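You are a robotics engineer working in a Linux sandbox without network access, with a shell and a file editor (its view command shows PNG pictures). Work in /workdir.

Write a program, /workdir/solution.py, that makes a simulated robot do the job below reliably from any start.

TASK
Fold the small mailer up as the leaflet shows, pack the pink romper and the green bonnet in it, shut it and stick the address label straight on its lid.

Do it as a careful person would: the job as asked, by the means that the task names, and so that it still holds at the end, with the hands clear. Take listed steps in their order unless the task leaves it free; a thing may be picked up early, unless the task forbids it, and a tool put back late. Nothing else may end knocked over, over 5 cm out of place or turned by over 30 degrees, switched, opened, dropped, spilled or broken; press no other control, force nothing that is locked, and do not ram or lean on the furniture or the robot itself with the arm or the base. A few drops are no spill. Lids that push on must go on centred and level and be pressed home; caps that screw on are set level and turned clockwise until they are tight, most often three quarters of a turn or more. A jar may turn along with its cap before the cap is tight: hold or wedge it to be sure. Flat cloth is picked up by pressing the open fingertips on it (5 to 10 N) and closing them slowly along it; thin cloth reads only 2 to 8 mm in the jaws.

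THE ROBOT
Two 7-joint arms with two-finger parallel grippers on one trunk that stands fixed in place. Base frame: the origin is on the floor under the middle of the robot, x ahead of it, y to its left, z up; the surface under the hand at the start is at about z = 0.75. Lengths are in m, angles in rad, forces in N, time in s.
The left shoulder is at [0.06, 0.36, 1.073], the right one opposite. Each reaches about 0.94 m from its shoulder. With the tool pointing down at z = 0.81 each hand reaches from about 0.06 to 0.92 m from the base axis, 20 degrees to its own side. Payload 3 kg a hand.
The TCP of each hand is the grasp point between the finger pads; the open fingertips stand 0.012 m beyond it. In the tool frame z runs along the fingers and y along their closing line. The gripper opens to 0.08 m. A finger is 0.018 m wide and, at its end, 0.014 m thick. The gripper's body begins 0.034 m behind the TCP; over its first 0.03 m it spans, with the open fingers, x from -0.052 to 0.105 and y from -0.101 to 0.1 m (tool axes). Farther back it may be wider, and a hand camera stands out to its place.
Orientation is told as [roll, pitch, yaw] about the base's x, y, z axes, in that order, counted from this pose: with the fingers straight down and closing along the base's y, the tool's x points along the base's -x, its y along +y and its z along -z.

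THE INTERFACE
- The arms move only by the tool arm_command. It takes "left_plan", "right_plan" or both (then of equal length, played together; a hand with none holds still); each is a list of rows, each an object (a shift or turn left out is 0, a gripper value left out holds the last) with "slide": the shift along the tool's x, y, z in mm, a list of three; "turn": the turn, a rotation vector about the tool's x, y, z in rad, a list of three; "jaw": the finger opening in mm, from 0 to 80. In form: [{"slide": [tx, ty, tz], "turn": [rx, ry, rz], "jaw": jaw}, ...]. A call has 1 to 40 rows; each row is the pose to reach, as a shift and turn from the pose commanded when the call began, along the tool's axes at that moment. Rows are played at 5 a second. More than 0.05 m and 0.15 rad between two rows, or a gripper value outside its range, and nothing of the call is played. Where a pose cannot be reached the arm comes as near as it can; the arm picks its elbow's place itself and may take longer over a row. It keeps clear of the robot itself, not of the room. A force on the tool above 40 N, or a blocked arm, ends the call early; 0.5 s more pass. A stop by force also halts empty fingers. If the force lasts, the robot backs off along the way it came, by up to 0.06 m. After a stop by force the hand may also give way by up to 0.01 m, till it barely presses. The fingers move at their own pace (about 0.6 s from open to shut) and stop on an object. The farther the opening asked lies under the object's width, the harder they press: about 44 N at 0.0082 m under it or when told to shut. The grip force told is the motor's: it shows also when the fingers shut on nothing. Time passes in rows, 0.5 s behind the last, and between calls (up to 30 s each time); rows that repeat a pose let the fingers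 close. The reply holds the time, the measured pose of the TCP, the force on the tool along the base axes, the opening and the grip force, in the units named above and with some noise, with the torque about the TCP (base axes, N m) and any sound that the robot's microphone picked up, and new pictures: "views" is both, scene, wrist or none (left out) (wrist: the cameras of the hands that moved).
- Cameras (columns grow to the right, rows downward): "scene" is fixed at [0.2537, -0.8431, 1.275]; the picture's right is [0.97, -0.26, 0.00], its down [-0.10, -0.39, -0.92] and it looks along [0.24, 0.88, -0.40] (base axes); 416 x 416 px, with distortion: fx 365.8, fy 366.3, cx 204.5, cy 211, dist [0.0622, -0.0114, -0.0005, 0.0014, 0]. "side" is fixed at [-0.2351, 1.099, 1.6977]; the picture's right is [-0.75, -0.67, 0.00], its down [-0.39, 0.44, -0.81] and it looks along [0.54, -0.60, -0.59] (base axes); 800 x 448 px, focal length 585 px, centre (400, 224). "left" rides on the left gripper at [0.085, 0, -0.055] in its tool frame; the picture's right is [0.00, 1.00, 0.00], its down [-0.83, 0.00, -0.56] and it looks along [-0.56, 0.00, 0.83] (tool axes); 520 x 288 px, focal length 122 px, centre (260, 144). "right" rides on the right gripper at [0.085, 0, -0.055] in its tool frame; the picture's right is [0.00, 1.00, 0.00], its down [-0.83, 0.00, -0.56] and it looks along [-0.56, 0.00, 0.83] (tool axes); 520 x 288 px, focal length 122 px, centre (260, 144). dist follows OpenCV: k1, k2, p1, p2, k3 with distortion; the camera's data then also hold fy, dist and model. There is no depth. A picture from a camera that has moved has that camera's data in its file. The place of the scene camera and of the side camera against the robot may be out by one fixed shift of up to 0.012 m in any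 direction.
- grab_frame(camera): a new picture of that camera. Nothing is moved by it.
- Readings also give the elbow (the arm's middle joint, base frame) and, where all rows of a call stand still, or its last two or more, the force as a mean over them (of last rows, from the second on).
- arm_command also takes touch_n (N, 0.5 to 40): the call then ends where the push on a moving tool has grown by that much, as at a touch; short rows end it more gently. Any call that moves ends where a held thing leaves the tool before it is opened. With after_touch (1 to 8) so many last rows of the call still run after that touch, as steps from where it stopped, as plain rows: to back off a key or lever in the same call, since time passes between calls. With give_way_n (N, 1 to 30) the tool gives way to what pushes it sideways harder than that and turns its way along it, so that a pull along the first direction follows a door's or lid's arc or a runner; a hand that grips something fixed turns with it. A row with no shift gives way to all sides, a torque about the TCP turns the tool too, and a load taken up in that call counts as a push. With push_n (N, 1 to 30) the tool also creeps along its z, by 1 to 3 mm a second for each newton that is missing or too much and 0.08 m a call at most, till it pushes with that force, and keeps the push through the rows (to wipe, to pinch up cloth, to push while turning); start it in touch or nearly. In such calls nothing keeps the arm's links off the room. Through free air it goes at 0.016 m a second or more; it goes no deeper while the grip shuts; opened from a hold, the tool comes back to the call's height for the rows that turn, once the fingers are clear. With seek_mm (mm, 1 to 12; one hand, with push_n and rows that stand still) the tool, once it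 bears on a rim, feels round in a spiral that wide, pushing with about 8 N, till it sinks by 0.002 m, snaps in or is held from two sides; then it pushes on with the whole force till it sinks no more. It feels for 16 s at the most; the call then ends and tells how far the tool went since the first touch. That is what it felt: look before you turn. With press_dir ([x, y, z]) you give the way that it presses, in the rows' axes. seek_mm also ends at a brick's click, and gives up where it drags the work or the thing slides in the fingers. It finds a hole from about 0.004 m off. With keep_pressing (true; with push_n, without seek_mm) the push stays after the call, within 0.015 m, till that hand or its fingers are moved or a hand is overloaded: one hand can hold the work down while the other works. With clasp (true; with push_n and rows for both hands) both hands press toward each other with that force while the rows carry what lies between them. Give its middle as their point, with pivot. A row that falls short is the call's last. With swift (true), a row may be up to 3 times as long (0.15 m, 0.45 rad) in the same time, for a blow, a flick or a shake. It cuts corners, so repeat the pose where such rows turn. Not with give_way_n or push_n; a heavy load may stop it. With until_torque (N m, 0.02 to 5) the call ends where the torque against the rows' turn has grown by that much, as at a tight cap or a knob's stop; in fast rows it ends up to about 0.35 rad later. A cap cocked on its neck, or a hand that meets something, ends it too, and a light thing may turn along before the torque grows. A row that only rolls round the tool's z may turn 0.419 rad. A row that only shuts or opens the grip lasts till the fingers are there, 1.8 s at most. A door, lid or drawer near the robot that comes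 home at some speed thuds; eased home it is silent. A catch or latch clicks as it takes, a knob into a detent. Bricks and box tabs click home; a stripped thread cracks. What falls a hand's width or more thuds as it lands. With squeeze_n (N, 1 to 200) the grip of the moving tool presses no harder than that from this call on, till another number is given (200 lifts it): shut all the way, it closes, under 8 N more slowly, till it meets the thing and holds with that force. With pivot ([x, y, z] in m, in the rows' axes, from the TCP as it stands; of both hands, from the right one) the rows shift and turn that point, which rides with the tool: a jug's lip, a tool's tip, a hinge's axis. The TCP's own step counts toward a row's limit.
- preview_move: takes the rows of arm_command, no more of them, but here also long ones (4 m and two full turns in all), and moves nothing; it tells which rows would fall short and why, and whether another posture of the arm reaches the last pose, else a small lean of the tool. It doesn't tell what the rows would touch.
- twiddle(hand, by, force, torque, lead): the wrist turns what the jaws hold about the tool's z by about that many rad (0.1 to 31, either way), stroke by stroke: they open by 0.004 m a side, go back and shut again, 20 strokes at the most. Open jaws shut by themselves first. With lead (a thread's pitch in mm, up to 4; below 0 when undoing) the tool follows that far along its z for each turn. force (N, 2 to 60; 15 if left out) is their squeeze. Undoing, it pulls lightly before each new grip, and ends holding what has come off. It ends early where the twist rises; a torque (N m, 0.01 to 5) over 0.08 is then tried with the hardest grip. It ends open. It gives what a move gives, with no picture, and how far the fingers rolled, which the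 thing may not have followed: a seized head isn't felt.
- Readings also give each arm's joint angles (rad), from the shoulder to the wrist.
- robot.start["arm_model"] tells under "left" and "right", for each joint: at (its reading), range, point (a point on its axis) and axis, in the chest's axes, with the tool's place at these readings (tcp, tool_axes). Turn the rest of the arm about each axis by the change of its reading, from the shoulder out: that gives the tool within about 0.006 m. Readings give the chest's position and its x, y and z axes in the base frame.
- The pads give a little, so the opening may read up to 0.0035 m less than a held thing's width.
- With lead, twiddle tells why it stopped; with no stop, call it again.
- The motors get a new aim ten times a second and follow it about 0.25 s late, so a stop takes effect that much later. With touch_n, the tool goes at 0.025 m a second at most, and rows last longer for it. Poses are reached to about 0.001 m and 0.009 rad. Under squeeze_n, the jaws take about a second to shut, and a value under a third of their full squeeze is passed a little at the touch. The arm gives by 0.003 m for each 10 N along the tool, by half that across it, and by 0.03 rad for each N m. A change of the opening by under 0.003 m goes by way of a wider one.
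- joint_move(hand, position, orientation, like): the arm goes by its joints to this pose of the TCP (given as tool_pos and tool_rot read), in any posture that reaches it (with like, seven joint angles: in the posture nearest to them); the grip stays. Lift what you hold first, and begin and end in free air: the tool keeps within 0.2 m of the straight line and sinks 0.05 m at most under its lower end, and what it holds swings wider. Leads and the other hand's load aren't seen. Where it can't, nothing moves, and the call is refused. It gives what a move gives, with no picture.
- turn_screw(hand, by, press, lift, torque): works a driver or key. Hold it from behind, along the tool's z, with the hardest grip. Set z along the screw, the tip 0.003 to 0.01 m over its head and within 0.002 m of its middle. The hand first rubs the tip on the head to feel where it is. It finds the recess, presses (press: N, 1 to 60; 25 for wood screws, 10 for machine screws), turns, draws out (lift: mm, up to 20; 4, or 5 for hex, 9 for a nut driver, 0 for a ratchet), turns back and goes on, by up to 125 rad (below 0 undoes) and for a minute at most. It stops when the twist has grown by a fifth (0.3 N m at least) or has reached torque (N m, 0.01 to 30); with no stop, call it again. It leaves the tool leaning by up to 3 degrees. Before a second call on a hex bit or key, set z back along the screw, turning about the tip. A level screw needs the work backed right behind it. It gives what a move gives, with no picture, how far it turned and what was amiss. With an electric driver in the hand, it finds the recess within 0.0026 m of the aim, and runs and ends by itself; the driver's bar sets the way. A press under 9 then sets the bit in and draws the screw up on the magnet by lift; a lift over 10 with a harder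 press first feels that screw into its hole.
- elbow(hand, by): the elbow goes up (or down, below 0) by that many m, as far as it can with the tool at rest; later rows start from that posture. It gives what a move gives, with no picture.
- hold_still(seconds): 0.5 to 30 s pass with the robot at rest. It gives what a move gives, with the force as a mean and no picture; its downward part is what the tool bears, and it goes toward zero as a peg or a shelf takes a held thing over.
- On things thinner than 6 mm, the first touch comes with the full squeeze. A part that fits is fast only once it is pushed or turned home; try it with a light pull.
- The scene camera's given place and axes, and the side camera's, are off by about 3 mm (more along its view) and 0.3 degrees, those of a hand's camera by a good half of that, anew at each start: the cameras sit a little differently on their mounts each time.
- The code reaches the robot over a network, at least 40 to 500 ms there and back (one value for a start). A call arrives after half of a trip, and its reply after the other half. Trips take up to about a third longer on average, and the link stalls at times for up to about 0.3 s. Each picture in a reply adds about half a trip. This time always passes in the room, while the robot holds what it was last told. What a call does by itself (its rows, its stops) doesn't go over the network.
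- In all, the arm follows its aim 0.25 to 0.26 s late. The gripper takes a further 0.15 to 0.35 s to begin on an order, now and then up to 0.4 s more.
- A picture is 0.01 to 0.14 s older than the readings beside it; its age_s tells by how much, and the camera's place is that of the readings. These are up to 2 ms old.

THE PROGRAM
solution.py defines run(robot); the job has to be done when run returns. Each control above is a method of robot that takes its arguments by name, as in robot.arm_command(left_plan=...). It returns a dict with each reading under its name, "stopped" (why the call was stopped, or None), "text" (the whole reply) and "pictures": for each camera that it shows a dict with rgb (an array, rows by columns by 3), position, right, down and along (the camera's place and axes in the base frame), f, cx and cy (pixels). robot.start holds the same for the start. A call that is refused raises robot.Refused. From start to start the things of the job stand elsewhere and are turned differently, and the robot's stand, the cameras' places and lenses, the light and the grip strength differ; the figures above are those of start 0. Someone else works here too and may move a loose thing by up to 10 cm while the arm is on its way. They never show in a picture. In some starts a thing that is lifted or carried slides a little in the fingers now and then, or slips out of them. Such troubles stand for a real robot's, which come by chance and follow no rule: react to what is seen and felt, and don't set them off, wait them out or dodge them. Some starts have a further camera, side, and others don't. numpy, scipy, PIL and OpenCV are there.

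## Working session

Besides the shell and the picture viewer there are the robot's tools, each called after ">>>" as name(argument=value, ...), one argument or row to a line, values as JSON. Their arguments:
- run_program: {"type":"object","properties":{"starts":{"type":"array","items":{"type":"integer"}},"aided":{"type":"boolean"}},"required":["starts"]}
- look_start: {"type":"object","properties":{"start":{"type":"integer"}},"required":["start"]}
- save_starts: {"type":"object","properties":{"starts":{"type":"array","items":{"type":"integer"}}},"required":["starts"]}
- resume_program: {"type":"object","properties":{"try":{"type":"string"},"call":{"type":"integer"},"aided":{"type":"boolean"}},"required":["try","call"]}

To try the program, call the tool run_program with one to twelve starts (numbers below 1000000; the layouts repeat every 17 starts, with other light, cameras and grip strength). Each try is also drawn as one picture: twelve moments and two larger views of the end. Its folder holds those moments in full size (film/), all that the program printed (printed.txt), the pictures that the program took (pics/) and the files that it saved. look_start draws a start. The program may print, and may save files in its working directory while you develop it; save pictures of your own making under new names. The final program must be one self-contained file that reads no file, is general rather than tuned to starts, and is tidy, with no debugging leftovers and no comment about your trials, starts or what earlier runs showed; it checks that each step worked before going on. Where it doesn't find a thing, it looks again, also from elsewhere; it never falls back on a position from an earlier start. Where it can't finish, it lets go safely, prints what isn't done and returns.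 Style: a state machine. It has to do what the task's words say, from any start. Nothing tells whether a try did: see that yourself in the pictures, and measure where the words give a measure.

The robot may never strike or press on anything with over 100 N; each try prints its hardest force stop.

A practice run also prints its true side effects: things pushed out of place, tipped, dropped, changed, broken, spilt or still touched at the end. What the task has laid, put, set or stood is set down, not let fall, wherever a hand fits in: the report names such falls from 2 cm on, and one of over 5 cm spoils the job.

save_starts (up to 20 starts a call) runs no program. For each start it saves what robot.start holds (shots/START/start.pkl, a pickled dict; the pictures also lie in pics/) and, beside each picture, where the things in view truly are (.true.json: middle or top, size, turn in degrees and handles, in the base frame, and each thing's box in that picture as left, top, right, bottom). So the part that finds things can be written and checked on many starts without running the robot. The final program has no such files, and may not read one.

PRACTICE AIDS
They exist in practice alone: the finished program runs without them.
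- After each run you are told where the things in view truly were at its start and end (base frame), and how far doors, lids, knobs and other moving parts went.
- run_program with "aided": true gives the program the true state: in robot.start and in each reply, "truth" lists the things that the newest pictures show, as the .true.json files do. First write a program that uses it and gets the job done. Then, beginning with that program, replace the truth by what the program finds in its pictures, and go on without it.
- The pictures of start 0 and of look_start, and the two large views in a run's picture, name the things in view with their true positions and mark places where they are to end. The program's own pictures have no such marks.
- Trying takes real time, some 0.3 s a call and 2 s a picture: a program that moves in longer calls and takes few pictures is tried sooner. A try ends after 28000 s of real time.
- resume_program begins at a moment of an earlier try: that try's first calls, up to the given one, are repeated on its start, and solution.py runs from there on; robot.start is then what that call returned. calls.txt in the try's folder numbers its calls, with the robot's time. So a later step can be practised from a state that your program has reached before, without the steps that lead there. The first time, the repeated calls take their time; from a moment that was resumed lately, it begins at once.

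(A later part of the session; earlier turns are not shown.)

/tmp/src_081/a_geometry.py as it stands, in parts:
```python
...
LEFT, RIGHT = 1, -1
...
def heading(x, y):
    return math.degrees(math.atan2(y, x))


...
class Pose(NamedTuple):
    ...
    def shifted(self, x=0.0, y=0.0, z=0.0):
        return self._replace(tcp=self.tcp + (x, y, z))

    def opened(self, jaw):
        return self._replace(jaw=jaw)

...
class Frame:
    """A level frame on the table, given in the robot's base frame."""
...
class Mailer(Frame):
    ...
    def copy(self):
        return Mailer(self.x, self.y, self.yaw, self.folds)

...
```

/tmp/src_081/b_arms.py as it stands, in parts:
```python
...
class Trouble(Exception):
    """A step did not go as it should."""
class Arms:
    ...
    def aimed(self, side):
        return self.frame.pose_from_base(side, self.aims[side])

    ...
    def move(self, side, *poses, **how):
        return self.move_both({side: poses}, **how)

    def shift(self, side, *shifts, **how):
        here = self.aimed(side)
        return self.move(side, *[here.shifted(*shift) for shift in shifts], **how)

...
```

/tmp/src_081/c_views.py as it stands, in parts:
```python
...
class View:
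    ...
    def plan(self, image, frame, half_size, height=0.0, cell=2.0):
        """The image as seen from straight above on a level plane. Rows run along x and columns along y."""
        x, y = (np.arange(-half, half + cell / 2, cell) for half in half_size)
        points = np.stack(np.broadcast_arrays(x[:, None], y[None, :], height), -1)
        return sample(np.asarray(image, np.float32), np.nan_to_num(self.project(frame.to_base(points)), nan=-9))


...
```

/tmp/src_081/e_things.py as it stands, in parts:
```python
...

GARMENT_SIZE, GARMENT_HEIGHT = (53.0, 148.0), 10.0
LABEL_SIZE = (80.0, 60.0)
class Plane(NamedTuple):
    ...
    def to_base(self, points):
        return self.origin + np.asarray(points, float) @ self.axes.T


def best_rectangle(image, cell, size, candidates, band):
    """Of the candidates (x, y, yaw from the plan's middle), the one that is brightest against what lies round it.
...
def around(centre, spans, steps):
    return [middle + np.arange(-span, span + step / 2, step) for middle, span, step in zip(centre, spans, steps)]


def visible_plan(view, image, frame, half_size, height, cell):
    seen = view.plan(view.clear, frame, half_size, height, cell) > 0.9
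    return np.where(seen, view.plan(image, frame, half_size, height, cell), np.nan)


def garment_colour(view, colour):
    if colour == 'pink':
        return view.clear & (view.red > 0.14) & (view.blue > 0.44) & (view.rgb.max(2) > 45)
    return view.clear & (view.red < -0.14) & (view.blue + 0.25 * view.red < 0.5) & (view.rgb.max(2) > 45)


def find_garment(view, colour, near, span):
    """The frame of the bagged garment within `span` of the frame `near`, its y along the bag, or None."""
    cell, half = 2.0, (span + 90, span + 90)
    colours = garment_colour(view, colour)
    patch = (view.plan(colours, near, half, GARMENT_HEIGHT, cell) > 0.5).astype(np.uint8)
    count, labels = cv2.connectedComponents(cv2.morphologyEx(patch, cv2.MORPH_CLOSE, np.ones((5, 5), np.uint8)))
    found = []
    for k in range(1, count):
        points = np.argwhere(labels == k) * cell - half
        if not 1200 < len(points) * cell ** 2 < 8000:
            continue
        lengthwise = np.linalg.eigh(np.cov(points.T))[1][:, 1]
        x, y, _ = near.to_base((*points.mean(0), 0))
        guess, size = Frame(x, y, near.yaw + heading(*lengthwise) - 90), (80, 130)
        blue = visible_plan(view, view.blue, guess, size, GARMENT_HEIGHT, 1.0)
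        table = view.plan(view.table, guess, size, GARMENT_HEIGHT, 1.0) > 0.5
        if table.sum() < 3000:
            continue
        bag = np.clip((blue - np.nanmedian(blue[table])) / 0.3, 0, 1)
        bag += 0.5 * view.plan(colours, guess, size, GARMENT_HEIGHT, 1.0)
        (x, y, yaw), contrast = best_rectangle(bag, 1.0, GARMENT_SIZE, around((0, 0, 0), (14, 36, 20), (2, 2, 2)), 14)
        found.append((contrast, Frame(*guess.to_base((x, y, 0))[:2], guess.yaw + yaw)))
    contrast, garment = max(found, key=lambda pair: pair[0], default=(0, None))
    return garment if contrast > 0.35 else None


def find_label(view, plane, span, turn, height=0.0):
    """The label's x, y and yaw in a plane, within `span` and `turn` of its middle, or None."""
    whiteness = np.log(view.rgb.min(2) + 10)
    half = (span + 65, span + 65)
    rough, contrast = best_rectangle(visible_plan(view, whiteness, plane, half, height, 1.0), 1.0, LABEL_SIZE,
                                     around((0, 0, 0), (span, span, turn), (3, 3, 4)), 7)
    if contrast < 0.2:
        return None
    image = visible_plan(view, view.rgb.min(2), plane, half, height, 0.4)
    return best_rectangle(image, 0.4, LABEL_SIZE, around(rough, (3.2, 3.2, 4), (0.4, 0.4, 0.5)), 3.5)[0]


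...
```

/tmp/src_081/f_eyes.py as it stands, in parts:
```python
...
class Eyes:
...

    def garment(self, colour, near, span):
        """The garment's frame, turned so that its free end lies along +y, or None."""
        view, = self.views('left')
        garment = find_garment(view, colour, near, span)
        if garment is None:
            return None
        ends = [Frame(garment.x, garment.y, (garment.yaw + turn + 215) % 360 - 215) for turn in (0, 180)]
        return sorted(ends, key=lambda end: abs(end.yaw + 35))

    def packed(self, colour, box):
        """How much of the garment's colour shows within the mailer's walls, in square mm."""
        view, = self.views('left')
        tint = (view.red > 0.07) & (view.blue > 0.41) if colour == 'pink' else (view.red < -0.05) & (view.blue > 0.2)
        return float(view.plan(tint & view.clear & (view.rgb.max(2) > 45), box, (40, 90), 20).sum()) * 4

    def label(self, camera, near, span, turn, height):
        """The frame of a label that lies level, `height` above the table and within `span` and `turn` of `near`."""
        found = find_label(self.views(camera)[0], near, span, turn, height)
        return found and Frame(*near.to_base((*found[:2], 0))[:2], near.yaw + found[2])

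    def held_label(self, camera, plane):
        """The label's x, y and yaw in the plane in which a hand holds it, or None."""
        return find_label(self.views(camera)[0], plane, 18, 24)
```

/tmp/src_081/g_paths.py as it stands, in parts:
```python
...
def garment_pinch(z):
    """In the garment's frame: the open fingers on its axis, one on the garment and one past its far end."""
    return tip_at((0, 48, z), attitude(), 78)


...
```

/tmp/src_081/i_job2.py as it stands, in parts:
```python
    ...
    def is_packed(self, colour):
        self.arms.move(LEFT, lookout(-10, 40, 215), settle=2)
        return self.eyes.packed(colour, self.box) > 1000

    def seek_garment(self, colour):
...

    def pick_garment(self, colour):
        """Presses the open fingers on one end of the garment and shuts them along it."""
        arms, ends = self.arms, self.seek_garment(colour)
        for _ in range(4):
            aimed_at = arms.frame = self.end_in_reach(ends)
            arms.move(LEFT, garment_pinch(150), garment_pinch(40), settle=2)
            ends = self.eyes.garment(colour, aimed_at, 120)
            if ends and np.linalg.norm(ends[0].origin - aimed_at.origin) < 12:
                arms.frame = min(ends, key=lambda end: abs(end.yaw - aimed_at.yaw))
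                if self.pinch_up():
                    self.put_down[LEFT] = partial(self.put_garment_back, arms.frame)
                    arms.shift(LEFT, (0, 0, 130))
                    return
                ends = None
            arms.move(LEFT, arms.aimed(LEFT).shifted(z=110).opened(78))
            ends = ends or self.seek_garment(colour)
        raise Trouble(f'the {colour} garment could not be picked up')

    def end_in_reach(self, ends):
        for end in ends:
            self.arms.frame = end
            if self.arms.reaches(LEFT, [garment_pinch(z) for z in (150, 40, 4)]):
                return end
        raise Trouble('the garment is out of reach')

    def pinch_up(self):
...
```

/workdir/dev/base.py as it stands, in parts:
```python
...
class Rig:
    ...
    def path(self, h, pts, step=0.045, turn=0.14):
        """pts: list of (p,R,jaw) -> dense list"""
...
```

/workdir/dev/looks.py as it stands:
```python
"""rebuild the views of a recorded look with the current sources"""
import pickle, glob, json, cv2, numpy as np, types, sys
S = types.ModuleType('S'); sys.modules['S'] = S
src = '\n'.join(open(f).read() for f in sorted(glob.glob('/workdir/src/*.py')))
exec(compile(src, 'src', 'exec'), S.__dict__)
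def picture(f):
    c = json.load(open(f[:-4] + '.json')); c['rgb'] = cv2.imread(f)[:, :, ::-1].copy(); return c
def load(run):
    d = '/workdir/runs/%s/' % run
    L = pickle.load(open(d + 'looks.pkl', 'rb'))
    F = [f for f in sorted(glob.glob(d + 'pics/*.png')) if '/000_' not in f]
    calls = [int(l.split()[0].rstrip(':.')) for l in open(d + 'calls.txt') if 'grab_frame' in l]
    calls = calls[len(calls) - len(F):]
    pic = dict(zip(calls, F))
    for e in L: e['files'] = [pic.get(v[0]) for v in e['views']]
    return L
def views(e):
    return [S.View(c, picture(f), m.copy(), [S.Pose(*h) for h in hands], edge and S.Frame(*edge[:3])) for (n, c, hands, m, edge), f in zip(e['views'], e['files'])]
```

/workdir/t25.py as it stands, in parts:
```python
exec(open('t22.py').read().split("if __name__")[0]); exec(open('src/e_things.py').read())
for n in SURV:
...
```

View /workdir/v/g70.png

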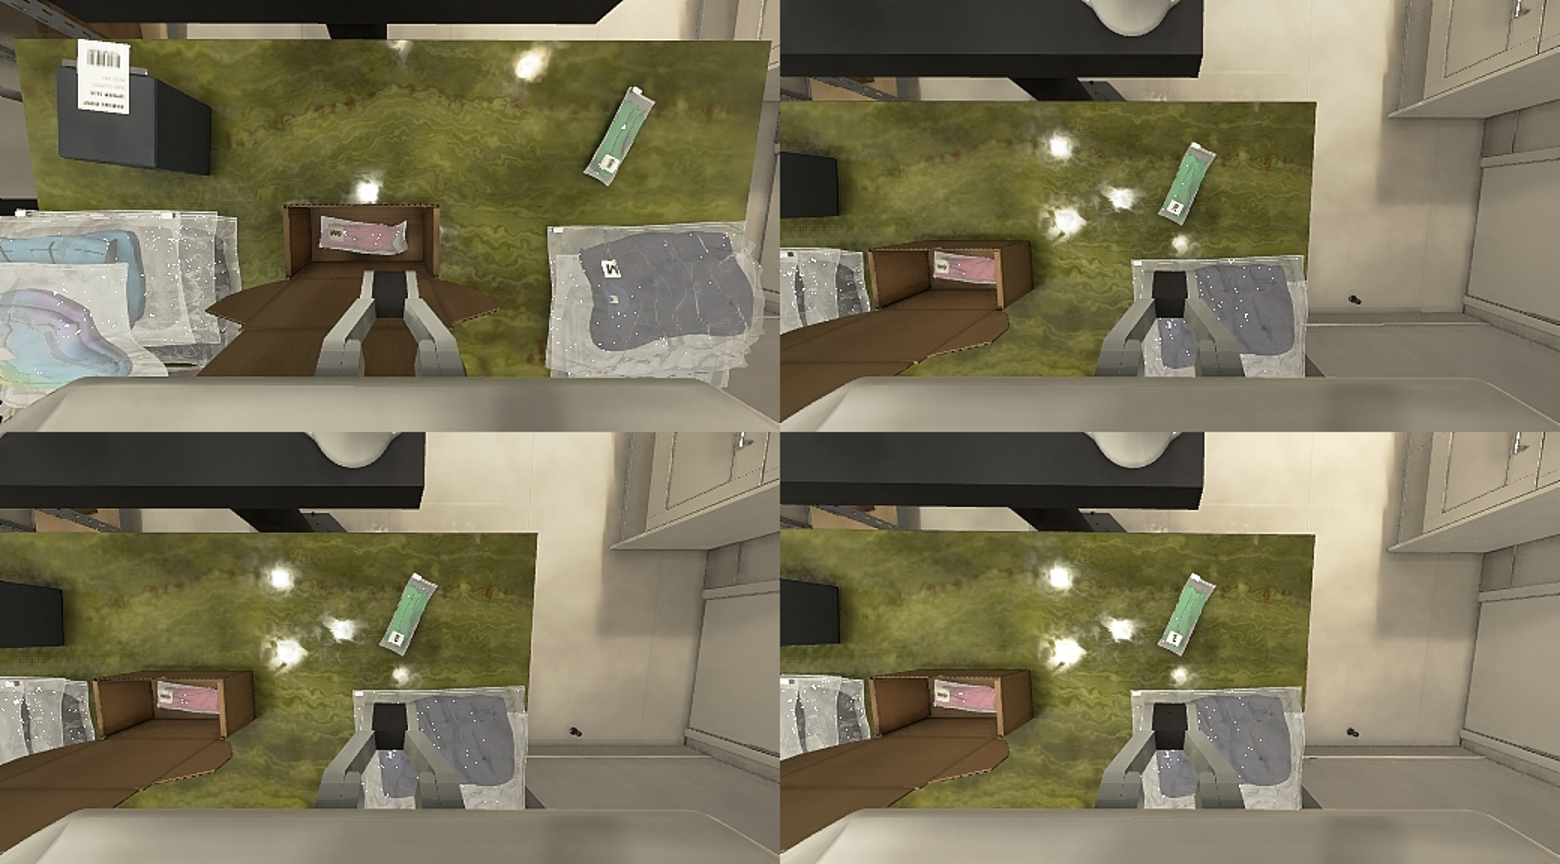

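```bash
cd /workdir; cat > /tmp/g70.py <<'E'
import sys; sys.path.insert(0,'/workdir/dev')
from looks import *
L=[e for e in load('081_start70') if e['kind']=='garment']
rows=[]
for e in L:
    v,=views(e); near=S.Frame(*e['near'][:3])
    colours=S.garment_colour(v,e['colour'])
    span=e['span']; cell,half=2.0,(span+90,span+90)
    patch=(v.plan(colours,near,half,10,cell)>0.5).astype(np.uint8)
    count,labels=cv2.connectedComponents(cv2.morphologyEx(patch,cv2.MORPH_CLOSE,np.ones((5,5),np.uint8)))
    areas=[int((labels==k).sum()*4) for k in range(1,count)]
    f=S.find_garment(v,e['colour'],near,span)
    print(e['files'],e['colour'],span,sorted(areas)[-3:],f and (round(f.x),round(f.y),round(f.yaw)))
    if span==120 and len(rows)<3:
        im=v.rgb.astype(np.uint8).copy(); m=im.copy(); m[colours]=(255,0,255); m[~v.clear]//=3
        rows.append(np.hstack([im,m]))
cv2.imwrite('/workdir/v/g70.png',cv2.resize(np.vstack(rows)[:,:,::-1],None,fx=1.4,fy=1.4))
E
python3 /tmp/g70.py
```

```text
['/workdir/runs/081_start70/pics/246_left.png'] pink 250 [4452] (358, 587, -261)
['/workdir/runs/081_start70/pics/249_left.png'] pink 120 [40, 60, 3392] (357, 592, -80)
['/workdir/runs/081_start70/pics/269_left.png'] green 250 [16, 4012] (404, 462, 63)
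['/workdir/runs/081_start70/pics/272_left.png'] green 120 [8, 616, 832] None
['/workdir/runs/081_start70/pics/275_left.png'] green 250 [28, 3948] (404, 463, 66)
['/workdir/runs/081_start70/pics/278_left.png'] green 120 [116, 608, 760] None
['/workdir/runs/081_start70/pics/282_left.png'] green 250 [44, 4016] (404, 463, 65)
['/workdir/runs/081_start70/pics/285_left.png'] green 120 [24, 672, 916] None
['/workdir/runs/081_start70/pics/288_left.png'] green 250 [8, 4020] (404, 463, 65)
['/workdir/runs/081_start70/pics/291_left.png'] green 120 [612, 908] None
['/workdir/runs/081_start70/pics/294_left.png'] green 250 [4, 3948] (405, 462, 64)
['/workdir/runs/081_start70/pics/307_left.png'] green 250 [44, 3960] (404, 462, 63)
['/workdir/runs/081_start70/pics/310_left.png'] green 120 [8, 612, 1128] None
['/workdir/runs/081_start70/pics/313_left.png'] green 250 [24, 32, 4008] (404, 463, 67)
['/workdir/runs/081_start70/pics/316_left.png'] green 120 [4, 492, 1140] None
['/workdir/runs/081_start70/pics/319_left.png'] green 250 [32, 32, 3904] (404, 463, 65)
['/workdir/runs/081_start70/pics/323_left.png'] green 120 [128, 416, 716] None
['/workdir/runs/081_start70/pics/326_left.png'] green 250 [32, 3972] (404, 463, 64)
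['/workdir/runs/081_start70/pics/329_left.png'] green 120 [140, 456, 912] None
['/workdir/runs/081_start70/pics/332_left.png'] green 250 [8, 24, 3936] (403, 463, 67)
['/workdir/runs/081_start70/pics/344_left.png'] green 250 [56, 3964] (403, 464, 66)
['/workdir/runs/081_start70/pics/347_left.png'] green 120 [424, 1308] (402, 461, -108)
```

View /workdir/v/g70.png

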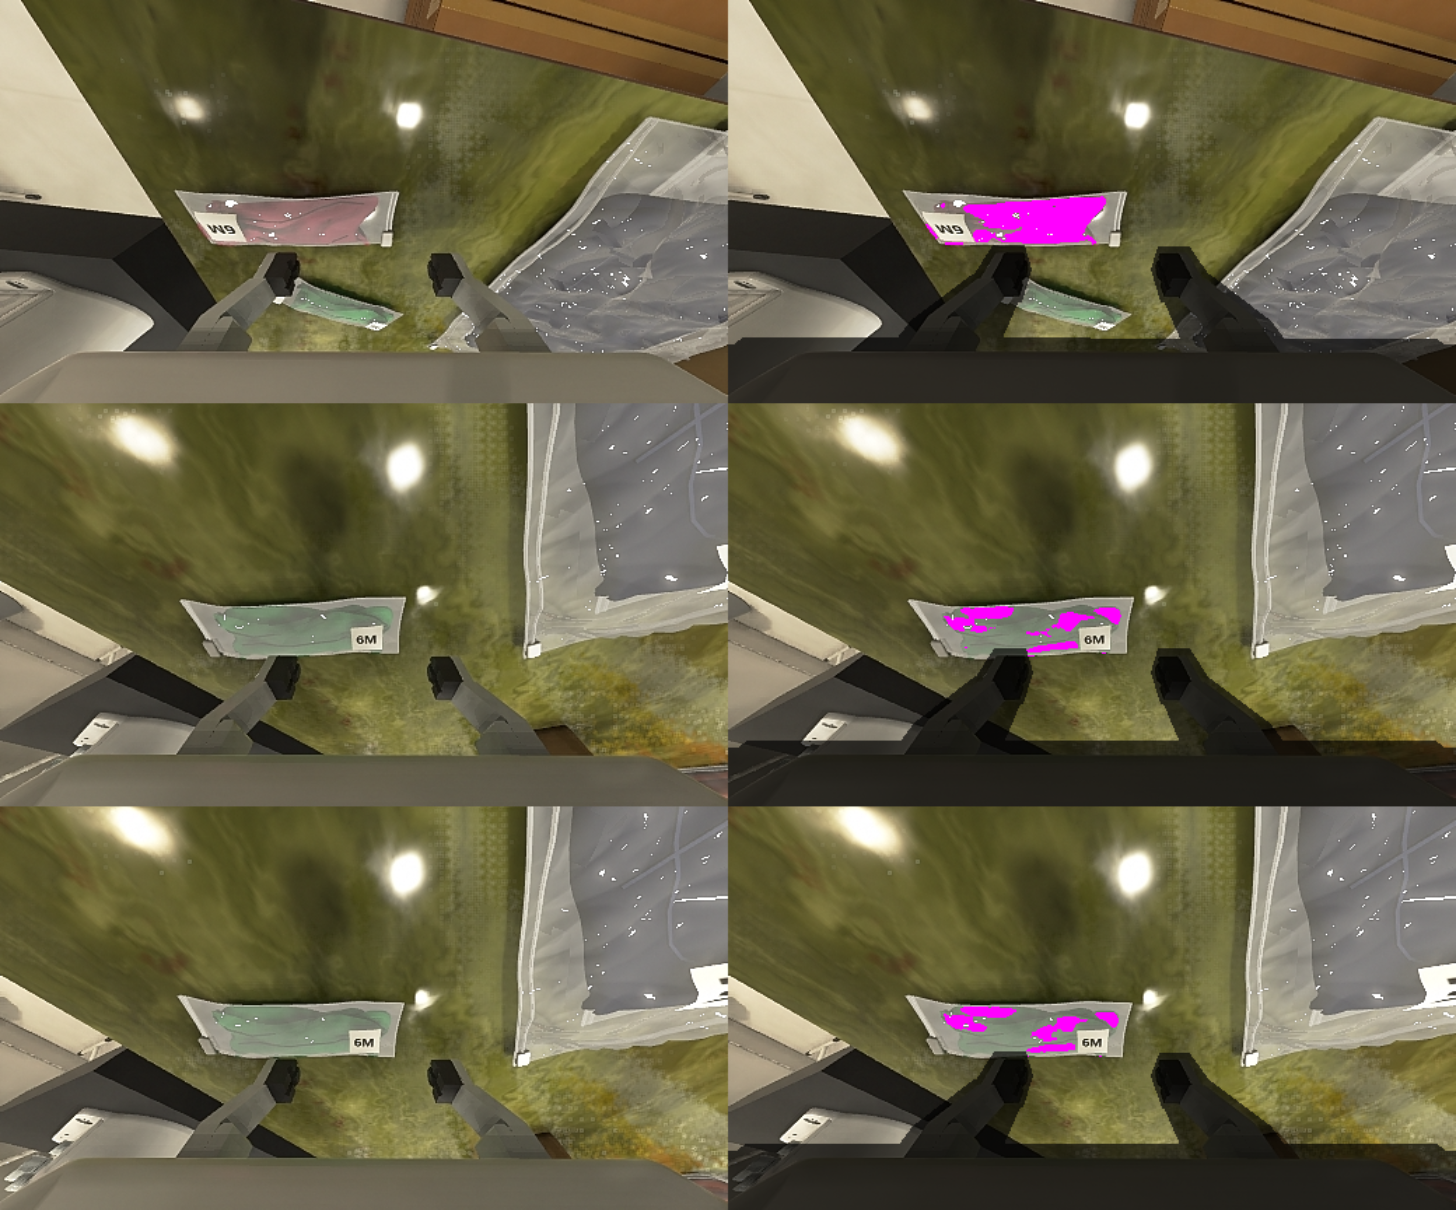

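```bash
cd /workdir; python3 - <<'E'
import re
s=open('src/e_things.py').read()
old=s[s.index("def find_garment("):s.index("def find_label(")]
new='''def garment_tint(view, colour):
    """A looser test of colour, for where the garment lies in shadow."""
    tint = (view.red > 0.07) & (view.blue > 0.41) if colour == 'pink' else (view.red < -0.05) & (view.blue > 0.2)
    return tint & view.clear & (view.rgb.max(2) > 45)


def fit_bag(view, colour, guess):
    """The frame of a bagged garment that lies about at `guess`, and how well it stands out from the table."""
    size = (80, 130)
    table = view.plan(view.table, guess, size, GARMENT_HEIGHT, 1.0) > 0.5
    if table.sum() < 3000:
        return None, 0.0
    blue = visible_plan(view, view.blue, guess, size, GARMENT_HEIGHT, 1.0)
    bag = np.clip((blue - np.nanmedian(blue[table])) / 0.3, 0, 1)
    bag += 0.5 * view.plan(garment_colour(view, colour), guess, size, GARMENT_HEIGHT, 1.0)
    (x, y, yaw), contrast = best_rectangle(bag, 1.0, GARMENT_SIZE, around((0, 0, 0), (14, 36, 20), (2, 2, 2)), 14)
    return Frame(*guess.to_base((x, y, 0))[:2], guess.yaw + yaw), contrast


def find_garment(view, colour, near, span):
    """The frame of the bagged garment within `span` of the frame `near`, its y along the bag, or None."""
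    cell, half = 2.0, (span + 90, span + 90)
    patch = (view.plan(garment_colour(view, colour), near, half, GARMENT_HEIGHT, cell) > 0.5).astype(np.uint8)
    count, labels = cv2.connectedComponents(cv2.morphologyEx(patch, cv2.MORPH_CLOSE, np.ones((5, 5), np.uint8)))
    found = []
    for k in range(1, count):
        points = np.argwhere(labels == k) * cell - half
        if 1200 < len(points) * cell ** 2 < 8000:
            lengthwise = np.linalg.eigh(np.cov(points.T))[1][:, 1]
            x, y, _ = near.to_base((*points.mean(0), 0))
            found.append(fit_bag(view, colour, Frame(x, y, near.yaw + heading(*lengthwise) - 90)))
    garment, contrast = max(found, key=lambda pair: pair[1], default=(None, 0))
    return garment if contrast > BAG_CONTRAST else None


'''
s=s.replace(old,new).replace("GARMENT_SIZE, GARMENT_HEIGHT = (53.0, 148.0), 10.0","GARMENT_SIZE, GARMENT_HEIGHT, BAG_CONTRAST = (53.0, 148.0), 10.0, 0.35")
open('src/e_things.py','w').write(s)
E
cat > /tmp/close.py <<'E'
import sys,glob,os,math; sys.path.insert(0,'/workdir/dev')
from looks import *
from multiprocessing import Pool
def one(d):
    try: L=load(os.path.basename(d))
    except Exception as e: return ''
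    out=[]
    for e in L:
        if None in e['files'] or e['kind']!='garment': continue
        name={'pink':'pink romper','green':'green bonnet'}.get(e.get('colour'))
        t=(e['truth'] or {}).get(name)
        v,=views(e); near=S.Frame(*e['near'][:3])
        if e['span']==120:
            f,c=S.fit_bag(v,e['colour'],near)
            a=v.plan(S.garment_tint(v,e['colour']),f,(26,74),10).sum()*4
            o=v.plan(S.garment_tint(v,'pink' if e['colour']=='green' else 'green'),f,(26,74),10).sum()*4
            err=t and math.hypot(f.x-t['centre'][0]*1000,f.y-t['centre'][1]*1000) or -1
            out.append('%s c%.2f a%.0f o%.0f d%.0f e%.0f y%.0f'%(e['colour'][0],c,a,o,np.linalg.norm(f.origin-near.origin),err,f.yaw-near.yaw))
        else:
            colours=S.garment_colour(v,e['colour']); cell,half=2.0,(340,340)
            patch=(v.plan(colours,near,half,10,cell)>0.5).astype(np.uint8)
            count,labels=cv2.connectedComponents(cv2.morphologyEx(patch,cv2.MORPH_CLOSE,np.ones((5,5),np.uint8)))
            out.append('[%d]'%max([int((labels==k).sum()*4) for k in range(1,count)],default=0))
    return os.path.basename(d)+' '+' '.join(out[:6]) if out else ''
D=sorted(glob.glob('/workdir/runs/06[6-9]*')+glob.glob('/workdir/runs/0[78]*'))
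with Pool(6) as p: print('\n'.join(r for r in p.map(one,D) if r))
E
nproc; time python3 /tmp/close.py
```

```text
2
069_start1 [4168] p c1.03 a4217 o0 d7 e7 y0
069_start3 [4168] p c0.95 a4132 o0 d4 e4 y0 [3964] g c0.96 a4534 o0 d4 e4 y0
069_start7 [4300] p c0.97 a4151 o0 d4 e5 y2 [3844] g c0.96 a4217 o0 d3 e4 y2
069_start8 [4160] p c0.91 a4213 o0 d6 e6 y2 [4252] g c0.07 a1508 o0 d21 e39 y-14 g c0.80 a4423 o0 d2 e3 y-2
070_start18 [4272] p c0.37 a3662 o0 d36 e40 y-2 p c0.79 a4150 o0 d3 e10 y2 [4008] g c0.89 a4366 o0 d3 e3 y-6
070_start20 [4204] p c0.95 a4178 o0 d6 e5 y-2 [4080] g c0.05 a0 o0 d39 e100 y0 g c1.02 a4301 o0 d26 e1 y-2 g c1.00 a4500 o0 d4 e4 y0
070_start21 [4264] p c0.81 a4265 o0 d6 e4 y-2 [4556] g c0.77 a4166 o0 d0 e4 y4
070_start22 [4112] p c0.92 a4232 o0 d7 e5 y2 [4424] g c0.06 a932 o0 d14 e64 y8 g c0.88 a4248 o0 d12 e3 y0 [0]
070_start24 [4280] p c0.99 a4138 o2 d4 e5 y2 [3824] g c0.93 a4313 o0 d3 e4 y0 [0] [0]
070_start27 [4292] p c0.91 a4066 o0 d2 e3 y-4 [4264] g c0.86 a4110 o0 d3 e3 y0
070_start29 [4152] p c0.98 a4183 o0 d4 e5 y-4 [3972] g c0.91 a4275 o0 d3 e3 y0
070_start30 [4072] p c0.96 a4137 o0 d4 e4 y-2 [3936] g c0.74 a4298 o0 d4 e1 y-4
070_start33 [4192] p c0.93 a4165 o0 d2 e3 y-4 [4160] g c0.98 a4116 o0 d2 e3 y0
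072_start34 [4116] p c0.89 a4157 o0 d4 e1 y0 [4140] g c0.94 a4554 o0 d4 e2 y0
072_start36 [4336] p c0.85 a4030 o0 d8 e4 y-2 [3980] g c0.91 a4233 o0 d4 e3 y-6
072_start37 [4160] p c0.92 a4136 o0 d4 e6 y-4 [4084] g c0.93 a4461 o0 d4 e5 y2
072_start39 [4112] p c0.96 a4122 o0 d7 e6 y2 [4300] g c0.85 a4306 o0 d6 e4 y4
072_start40 [4180] p c1.01 a4207 o2 d6 e3 y0 [4264] g c0.88 a4211 o0 d2 e2 y2
072_start41 [4200] p c0.98 a4117 o0 d2 e3 y0 [3924] g c0.96 a4330 o0 d2 e4 y2
072_start42 [4264] p c0.97 a4188 o0 d4 e4 y4 [4148] p c0.94 a4308 o0 d4 e4 y0 [4224] g c0.86 a4551 o0 d4 e3 y-2
072_start43 [4192] p c0.94 a4230 o0 d4 e4 y2 [4124] g c0.87 a4393 o0 d2 e2 y-2
072_start44 [4240] p c0.88 a4057 o0 d2 e2 y-2 [3936] g c0.83 a4225 o0 d3 e2 y0
072_start45 [4204] p c0.91 a3937 o0 d6 e6 y2 [4224] g c1.02 a4550 o0 d2 e2 y-4
072_start48 [4140] p c1.00 a4182 o0 d4 e8 y0 [4284] g c0.91 a4343 o0 d3 e4 y2
072_start49 [3968] p c1.02 a4126 o0 d6 e6 y4 [4116] g c0.12 a0 o0 d15 e71 y12 g c0.81 a4115 o0 d24 e3 y-4 g c0.96 a4092 o0 d4 e4 y0
076_start51 [4264] p c0.92 a4223 o0 d7 e7 y-2 [4084] g c0.93 a4402 o0 d6 e5 y0
076_start52 [4172] p c1.03 a4206 o0 d4 e7 y2 [3980] g c0.89 a4403 o0 d3 e2 y-2
076_start53 [4408] p c0.84 a3947 o0 d6 e5 y-2 [3940] g c0.84 a4361 o0 d3 e3 y-4 [4016] g c0.84 a4344 o0 d3 e4 y-4
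076_start54 [4276] p c0.92 a4110 o0 d4 e6 y-6 [4000] g c0.92 a4353 o0 d2 e4 y4
076_start55 [4172] p c0.84 a4284 o0 d3 e1 y-2 [4328] g c0.77 a4162 o0 d3 e3 y2
076_start56 [4096] p c0.96 a4230 o0 d7 e4 y2 [4264] g c0.84 a4333 o0 d3 e4 y4
076_start58 [4140] p c0.97 a4136 o0 d4 e6 y0 [3984] g c0.95 a4252 o0 d3 e4 y2
076_start60 [4204] p c0.94 a4152 o0 d4 e3 y0 [4024] g c0.82 a4255 o0 d4 e3 y-4
076_start61 [4324] p c0.87 a4019 o0 d3 e5 y-4 [3880] g c0.86 a4162 o0 d2 e4 y0
076_start63 [4172] p c0.99 a4230 o3 d7 e7 y-4 [4240] g c0.93 a4237 o0 d3 e2 y-2
076_start64 [4268] p c1.00 a4221 o0 d4 e6 y0 [3880] g c0.76 a4250 o0 d6 e2 y-6
076_start67 [4212] p c0.92 a4218 o13 d2 e2 y-2 [3960] g c0.96 a4047 o0 d2 e4 y0
081_start68 [4024] p c0.91 a4132 o0 d6 e5 y0 [4120] g c0.92 a4454 o0 d6 e4 y0
081_start69 [4256] p c1.04 a4205 o0 d3 e4 y2 [4296] g c0.90 a4425 o0 d3 e2 y-4
081_start70 [4452] p c0.85 a4056 o0 d6 e5 y0 [4012] g c0.84 a4307 o0 d2 e2 y-2 [3948] g c0.85 a4418 o0 d2 e2 y-4
081_start71 [3900] p c1.00 a4105 o0 d4 e5 y0 [3828] g c0.95 a4500 o0 d3 e5 y2
081_start73 [4052] p c0.91 a3989 o0 d6 e2 y2 [4212] g c0.87 a4105 o0 d3 e4 y0
081_start74 [4044] p c0.98 a4189 o0 d3 e2 y2 [4492] g c0.85 a4158 o0 d2 e1 y0
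081_start76 [4336] p c0.87 a4154 o0 d2 e1 y0 [4100] g c0.88 a4451 o0 d2 e2 y0
081_start78 [4420] p c0.90 a4222 o0 d3 e5 y-4 [4292] g c0.83 a4285 o0 d3 e2 y0
081_start79 [4108] p c0.91 a4076 o0 d8 e6 y4 [4196] g c1.02 a4442 o0 d4 e2 y-4
081_start80 [4240] p c1.01 a4222 o0 d4 e3 y-4 [4076] g c0.90 a4292 o0 d2 e3 y2
081_start82 [4128] p c0.98 a4122 o0 d3 e5 y0 [4104] g c0.90 a4345 o0 d3 e3 y0
081_start83 [4136] p c1.03 a4056 o0 d7 e7 y4 [4072] g c0.79 a4085 o0 d4 e5 y-4
real	0m14.694s
user	0m25.184s
sys	0m2.409s
```

```bash
cd /workdir; python3 - <<'E'
s=open('src/f_eyes.py').read()
old=s[s.index("    def garment(self"):s.index("    def label(self")]
new='''    def garment(self, colour, near, span):
        """The garment's two frames, one with each of its ends along +y, the handier one first; or None."""
        view, = self.views('left')
        garment = find_garment(view, colour, near, span)
        if garment is None:
            return None
        ends = [Frame(garment.x, garment.y, (garment.yaw + turn + 215) % 360 - 215) for turn in (0, 180)]
        return sorted(ends, key=lambda end: abs(end.yaw + 35))

    def garment_at(self, colour, place):
        """The garment's frame from close by, or None if it no longer lies at that place."""
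        view, = self.views('left')
        garment, contrast = fit_bag(view, colour, place)
        if contrast < BAG_CONTRAST or np.linalg.norm(garment.origin - place.origin) > 12:
            return None
        return garment if tinted_area(view, colour, garment, (26, 74), GARMENT_HEIGHT) > LEAST_GARMENT else None

    def packed(self, colour, box):
        """Whether the garment shows within the mailer's walls."""
        view, = self.views('left')
        return tinted_area(view, colour, box, (40, 90), 20) > LEAST_GARMENT

'''
s=s.replace(old,new)
open('src/f_eyes.py','w').write(s)
s=open('src/e_things.py').read()
old=s[s.index("def garment_tint("):s.index("def fit_bag(")]
new='''def tinted_area(view, colour, frame, half_size, height):
    """How many square mm about the frame show the garment's colour, be it dulled by shadow."""
    tint = (view.red > 0.07) & (view.blue > 0.41) if colour == 'pink' else (view.red < -0.05) & (view.blue > 0.2)
    return float(view.plan(tint & view.clear & (view.rgb.max(2) > 45), frame, half_size, height, 2.0).sum()) * 4


'''
s=s.replace(old,new).replace("GARMENT_SIZE, GARMENT_HEIGHT, BAG_CONTRAST = (53.0, 148.0), 10.0, 0.35","GARMENT_SIZE, GARMENT_HEIGHT = (53.0, 148.0), 10.0\nBAG_CONTRAST, LEAST_GARMENT = 0.35, 1000.0   # against the table; square mm of its colour")
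open('src/e_things.py','w').write(s)
s=open('src/i_job2.py').read()
old=s[s.index("    def pick_garment("):s.index("    def end_in_reach(")]
new='''    def pick_garment(self, colour):
        """Presses the open fingers on one end of the garment and shuts them along it."""
        arms = self.arms
        for _ in range(4):
            arms.frame = self.end_in_reach(self.seek_garment(colour))
            arms.move(LEFT, garment_pinch(150), garment_pinch(40), settle=2)
            garment = self.eyes.garment_at(colour, arms.frame)
            if garment:
                arms.frame = garment
                if self.pinch_up():
                    self.put_down[LEFT] = partial(self.put_garment_back, garment)
                    arms.shift(LEFT, (0, 0, 130))
                    return
            arms.move(LEFT, arms.aimed(LEFT).shifted(z=110).opened(78))
        raise Trouble(f'the {colour} garment could not be picked up')

'''
s=s.replace(old,new).replace("return self.eyes.packed(colour, self.box) > 1000","return self.eyes.packed(colour, self.box)")
open('src/i_job2.py','w').write(s)
E
cat dev/harness.py; cat build.py
```

```text
# ======================================================================================= development harness
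import json, pickle, sys, time, traceback
TRUE_NAME = {'small mailer': 'floor', 'front wall': 'front', 'back wall': 'back', 'lid': 'lid', 'tuck flap': 'tuck'}
for _s in ('left', 'right'):
    for _a, _b in (('front ear', 'front ear'), ('back ear', 'back ear'), ('lid wing', 'wing'), ('outer wall', 'outer'), ('wall top', 'top'), ('inner wall', 'inner')):
        TRUE_NAME[_s + ' ' + _a] = _s + ' ' + _b
_ab = lambda n: ''.join(w[0] for w in n.split()) if ' ' in n else {'lid': 'LID'}.get(n, n[:2])
def note(s): open('trace.txt', 'a').write(s + '\n')
def truth_of(r): return {t['name'].replace('small mailer ', ''): t for t in r.get('truth') or []}

def true_mailer(T, like):
    m = like.copy()
    for n, t in T.items():
        if n in TRUE_NAME and 'now' in t: m.folds[TRUE_NAME[n]] = t['now']
    if 'yaw' in T.get('small mailer', {}): m.folds['floor'] = T['small mailer']['tilt']; m.yaw = (T['small mailer']['yaw'] + 180) % 180 - 90
    for _ in range(2):
        P = Mailer(0, 0, m.yaw, m.folds).panel_places(); A, W = [], []
        for n, t in T.items():
            k = TRUE_NAME.get(n)
            if k in ('floor', 'front', 'back', 'left outer', 'right outer') or (k and 'ear' not in k and 'wing' not in k and abs(m.folds[PANELS[k][0]]) < 1 and abs(m.folds[PANELS[PANELS[k][0]][0] or 'floor']) < 1 and m.folds['floor'] < 1 and m.folds['back'] < 1):
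                h = PANELS[k][1]; A.append((P[k][0] @ (*h, 1.25) + P[k][1])[:2]); W.append(np.array(t.get('pivot', t['centre'])[:2]) * 1000)
        if not A: return m
        A, W = np.array(A), np.array(W); a, w = A - A.mean(0), W - W.mean(0)
        m.x, m.y = W.mean(0) - A.mean(0)
        if len(A) > 2: m.yaw += math.degrees(math.atan2((a[:, 0] * w[:, 1] - a[:, 1] * w[:, 0]).sum(), (a * w).sum()))
    return m

def folds_text(T):
    s = ' '.join('%s%.0f' % (_ab(TRUE_NAME[n]), t['now']) for n, t in sorted(T.items(), key=lambda p: TRUE_NAME.get(p[0], '')) if n in TRUE_NAME and 'now' in t and abs(t['now']) > 0.6)
    if 'yaw' in T.get('small mailer', {}):
        m = T['small mailer']; s += ' box(%.0f %.0f %.0f) y%.0f t%d' % (*(np.array(m['centre']) * 1000 - (0, 0, 751)), (m['yaw'] + 180) % 180 - 90, m['tilt'])
    return s

class Proxy:
    def __init__(self, robot, calls):
        self._robot, self.start, self.Refused, self.calls, self.job = robot, robot.start, robot.Refused, calls, None
        self.T = {}; self.said = self.state = ''
    def __getattr__(self, name):
        f = getattr(self._robot, name)
        def call(**kw):
            where = []; fr = sys._getframe(1)
            while fr:
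                if isinstance(fr.f_locals.get('self'), Job): where.append('%s:%d' % (fr.f_code.co_name, fr.f_lineno))
                fr = fr.f_back
            try: r = f(**kw)
            except self.Refused as e:
                note('   REFUSED %s %s' % (name, e)); raise
            self.calls += 1
            self.T = truth_of(r)
            if name == 'grab_frame': self.frames.append((self.calls, kw['camera'], self.T)); return r
            s = '%d t%.0f %s %s' % (self.calls, r.get('t', 0), where[0] if where else '', '' if name == 'arm_command' else name)
            if name == 'preview_move': note(s + ' ' + r['text'][:200].replace('\n', ' ')); return r
            F = self.job.arms.frame
            open('joints.txt', 'a').write('%d %s %s %s %s\n' % (self.calls, r['left_joint angles'], r['left_elbow'], r['right_joint angles'], r['right_elbow']))
            for side, h in SIDE.items():
                R = Rotation.from_euler('xyz', r[h + '_tool_rot']).as_matrix() @ DOWN
                p = F.from_base(np.array(r[h + '_tool_pos']) * 1000 + R @ FINGERTIP); force = np.array(r[h + '_wrist_force']) @ F.axes
                if h + '_plan' in kw or kw.get('hand') == h or np.linalg.norm(force) > 2:
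                    s += ' %s(%.1f %.1f %.1f)F(%.0f %.0f %.0f)w%.1f' % (h[0].upper() if h + '_plan' in kw else h[0], *p, *force, r[h + '_width'] * 1000)
            if r['stopped']: s += ' STOP ' + r['stopped'][:150]
            for l in r['text'].split('\n'):
                if 'heard' in l or 'out of reach' in l: s += ' | ' + l[:220]
            ft = folds_text(self.T); t = self.T.get('address label')
            if t and 'label' in self.state: ft += ' lab(%.0f %.0f %.0f) y%.0f t%s' % (*(np.array(t['centre']) * 1000 - (0, 0, 750)), t.get('yaw', 999) + 90, t.get('tilt'))
            if ft != self.said: s += '  [' + ft + ']'; self.said = ft
            note(s)
            return r
        return call

def plain(m): return m and (m.x, m.y, m.yaw, dict(getattr(m, 'folds', {})))

class DevEyes(Eyes):
    log = []
    def views(self, *cameras):
        self.robot.frames = []
        hands = [tuple(self.arms.measured(side).opened(self.arms.width(side))) for side in SIDE]
        views = super().views(*cameras)
        self.T = {}
        for v, (n, c, T) in zip(views, self.robot.frames):
            v.rec = (n, c, hands, v.mount.copy(), plain(self.table_edge)); self.T.update(T)
        self.last_views = views
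        return views
    def record(self, kind, views, **kw):
        self.log.append(dict(kind=kind, state=self.robot.state, views=[v.rec for v in views], truth=self.T, **kw)); pickle.dump(self.log, open('looks.pkl', 'wb'))
    def calibrate(self, blank, views):
        got = super().calibrate(blank, views); self.record('calibrate', views, got=plain(got))
        if self.T:
            t = true_mailer(self.T, got); note('   CAL err %.1f %.1f %.1f' % (got.x - t.x, got.y - t.y, got.yaw - t.yaw))
        return got
    def mailer(self, expected, views, folds, *more, **kw):
        t0 = time.process_time()
        try: got = super().mailer(expected, views, folds, *more, **kw)
        except Trouble as e:
            got = None; error = e
        self.record('mailer', views, expected=plain(expected), folds=folds, got=plain(got), more=(more, kw))
        s = '   LOOK %d %.1fs' % (views[0].rec[0], time.process_time() - t0)
        if not self.T:
            if not got: raise error
            note(s + ' (%.1f %.1f %.1f) mis %.3f ' % (got.x, got.y, got.yaw, mismatch(got, views)) + ' '.join('%s%.0f' % (_ab(n), got.folds[n]) for n in folds)); return got
        t = true_mailer(self.T, expected); bad = not got
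        if got:
            e = (*(got.origin - t.origin)[:2], got.yaw - t.yaw); fe = {n: got.folds[n] - t.folds[n] for n in folds}
            s += ' err(%.1f %.1f %.1f) mis %.3f/%.3f ' % (*e, mismatch(got, views), mismatch(t, views)) + ' '.join('%s%+.0f' % (_ab(n), v) for n, v in fe.items())
            bad = math.hypot(*e[:2]) > 3.5 or abs(e[2]) > 1.5 or any(abs(v) > (5 if n in ('front', 'back', 'lid', 'floor') else 10) for n, v in fe.items())
        note(s + (' FALLBACK' if bad and FALL else '') + '  true(%.1f %.1f %.1f) %s' % (t.x, t.y, t.yaw, folds_text(self.T)))
        if bad and FALL: return Mailer(t.x, t.y, t.yaw, {**expected.folds, **{n: t.folds[n] for n in folds}})
        if not got: raise error
        return got
    def garment(self, colour, near, span):
        got = super().garment(colour, near, span); self.record('garment', self.last_views, colour=colour, near=plain(near), span=span, got=got and plain(got[0]))
        t = self.T.get({'pink': 'pink romper', 'green': 'green bonnet'}[colour])
        note('   GARMENT %s got %s true %s' % (colour, got and np.round(plain(got[0])[:3]), t and (t['centre'], t.get('yaw', 90) - 90, t.get('tilt'))))
        return got
    def packed(self, colour, box):
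        got = super().packed(colour, box); self.record('packed', self.last_views, colour=colour, box=plain(box), got=got)
        note('   PACKED %s %.0f %s' % (colour, got, [(np.round(box.from_base(np.array(t['centre']) * 1000)).tolist(), t.get('yaw', 90) - 90, t.get('tilt'), t.get('foot_top_z')) for n, t in self.T.items() if n in ('pink romper', 'green bonnet')]))
        return got
    def said(self, plane, got, **kw):
        self.record('label', self.last_views, plane=(plane.origin, plane.axes), got=got, **kw)
        t = self.T.get('address label')
        note('   LABEL got %s true %s' % (got and np.round(got, 1), t and (np.round((np.array(t['centre']) * 1000 - plane.origin) @ plane.axes, 1).tolist(), round(t.get('yaw', 999) + 90 - heading(*plane.axes[:2, 0]), 1), t.get('tilt'))))
    def label(self, camera, near, span, turn, height):
        got = super().label(camera, near, span, turn, height)
        self.said(near, got and (*near.from_base(got.origin)[:2], got.yaw - near.yaw), span=span, turn=turn, height=height)
        return got
    def held_label(self, camera, plane):
        got = super().held_label(camera, plane); self.said(plane, got, span=18, turn=24, height=0)
        return got

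def snapshot(job):
    keep = {k: v for k, v in vars(job).items() if k not in ('arms', 'eyes', 'box', 'put_down') and isinstance(v, (int, float, str, bool, dict, list, tuple))}
    return json.loads(json.dumps(dict(box=plain(job.box), mounts={c: m.tolist() for c, m in job.eyes.mounts.items()}, edge=plain(job.eyes.table_edge),
                jaws=[job.arms.aims[s].jaw for s in SIDE], keep=keep), default=float))

def run(robot):
    R = None
    if robot.start['t'] > 0:
        here = np.r_[robot.start['left_tool_pos'], robot.start['right_tool_pos']]
        R = min(RESUMES, key=lambda r: abs(r['t'] - robot.start['t']) * 0.001 + np.linalg.norm(here - r['at']))
    proxy = Proxy(robot, R['call'] if R else 0)
    job = proxy.job = Job(proxy); job.eyes = DevEyes(proxy, job.arms)
    if R:
        job.place_box(Mailer(*R['box'])); job.eyes.table_edge = Frame(*R['edge'][:3]); vars(job).update(R['keep'])
        for c, m in R['mounts'].items(): job.eyes.mounts[c][:] = m
        for s, j in zip(SIDE, R['jaws']): job.arms.aims[s] = job.arms.aims[s].opened(j)
    saved, clock = [], time.time()
    class Done(BaseException): pass
    def wrap(name):
        f = getattr(job, name)
        def state():
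            proxy.state = name; r = job.arms.reply
            note('== %s call %d t=%.0f wall %.0f' % (name, proxy.calls, r['t'], time.time() - clock))
            if job.box:
                saved.append(dict(snapshot(job), state=name, call=proxy.calls, t=r['t'], at=list(r['left_tool_pos']) + list(r['right_tool_pos']))); json.dump(saved, open('states.json', 'w'))
            if name == STOP_AT: raise Done
            try: return f()
            except Trouble as e:
                note('!! TROUBLE ' + str(e)); print('TROUBLE', name, proxy.calls, str(e)[:140])
                if not RECOVER: job.eyes.views(*ALL_CAMERAS); note('   ' + folds_text(job.eyes.T)); raise Done
                raise
        setattr(job, name, state)
    for name in STATE_NAMES: wrap(name)
    try: job.run(R['state']) if R else job.run()
    except Done: pass
    except Exception: note(traceback.format_exc()); print(traceback.format_exc()[-400:])
    print('END', proxy.state, 't=%.0f wall=%.0f' % (job.arms.reply['t'], time.time() - clock))
"""build.py [final] [stop=STATE] [fall=0] [recover=1] [resume=RUN:STATE[:k],...] [extra=file]"""
import sys, glob, json, re
opt = dict(a.split('=') if '=' in a else (a, 1) for a in sys.argv[1:])
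parts = [open(f).read().strip('\n') for f in sorted(glob.glob('/workdir/src/*.py'))]
src = parts[0]
for p in parts[1:]: src += ('\n\n' if p.startswith(' ') else '\n\n\n') + p
src += '\n'
if 'final' not in opt:
    R = []
    for spec in filter(None, opt.get('resume', '').split(',')):
        run, state, *k = spec.split(':'); d, = glob.glob('/workdir/runs/%s*/states.json' % run if '_' not in run else '/workdir/runs/%s/states.json' % run)
        s = [s for s in json.load(open(d)) if s['state'] == state][int(k[0]) if k else 0]; R.append(s); print(d.split('/')[-2], state, 'call', s['call'], 't', s['t'])
    names = sorted(set(re.findall(r"return '([a-z_]+)'", src[src.index('class Job'):])) | {'survey'})
    names = [n for n in names if 'def %s(self)' % n in src]
    src += open('/workdir/dev/harness.py').read() + '\nRESUMES = %r\nSTOP_AT = %r\nFALL = %s\nRECOVER = %s\nSTATE_NAMES = %r\n' % (R, opt.get('stop'), opt.get('fall', 1), opt.get('recover', 0), names)
    if 'extra' in opt: src += open(opt['extra']).read()
open('/workdir/solution.py', 'w').write(src)
compile(src, 'solution.py', 'exec')
```

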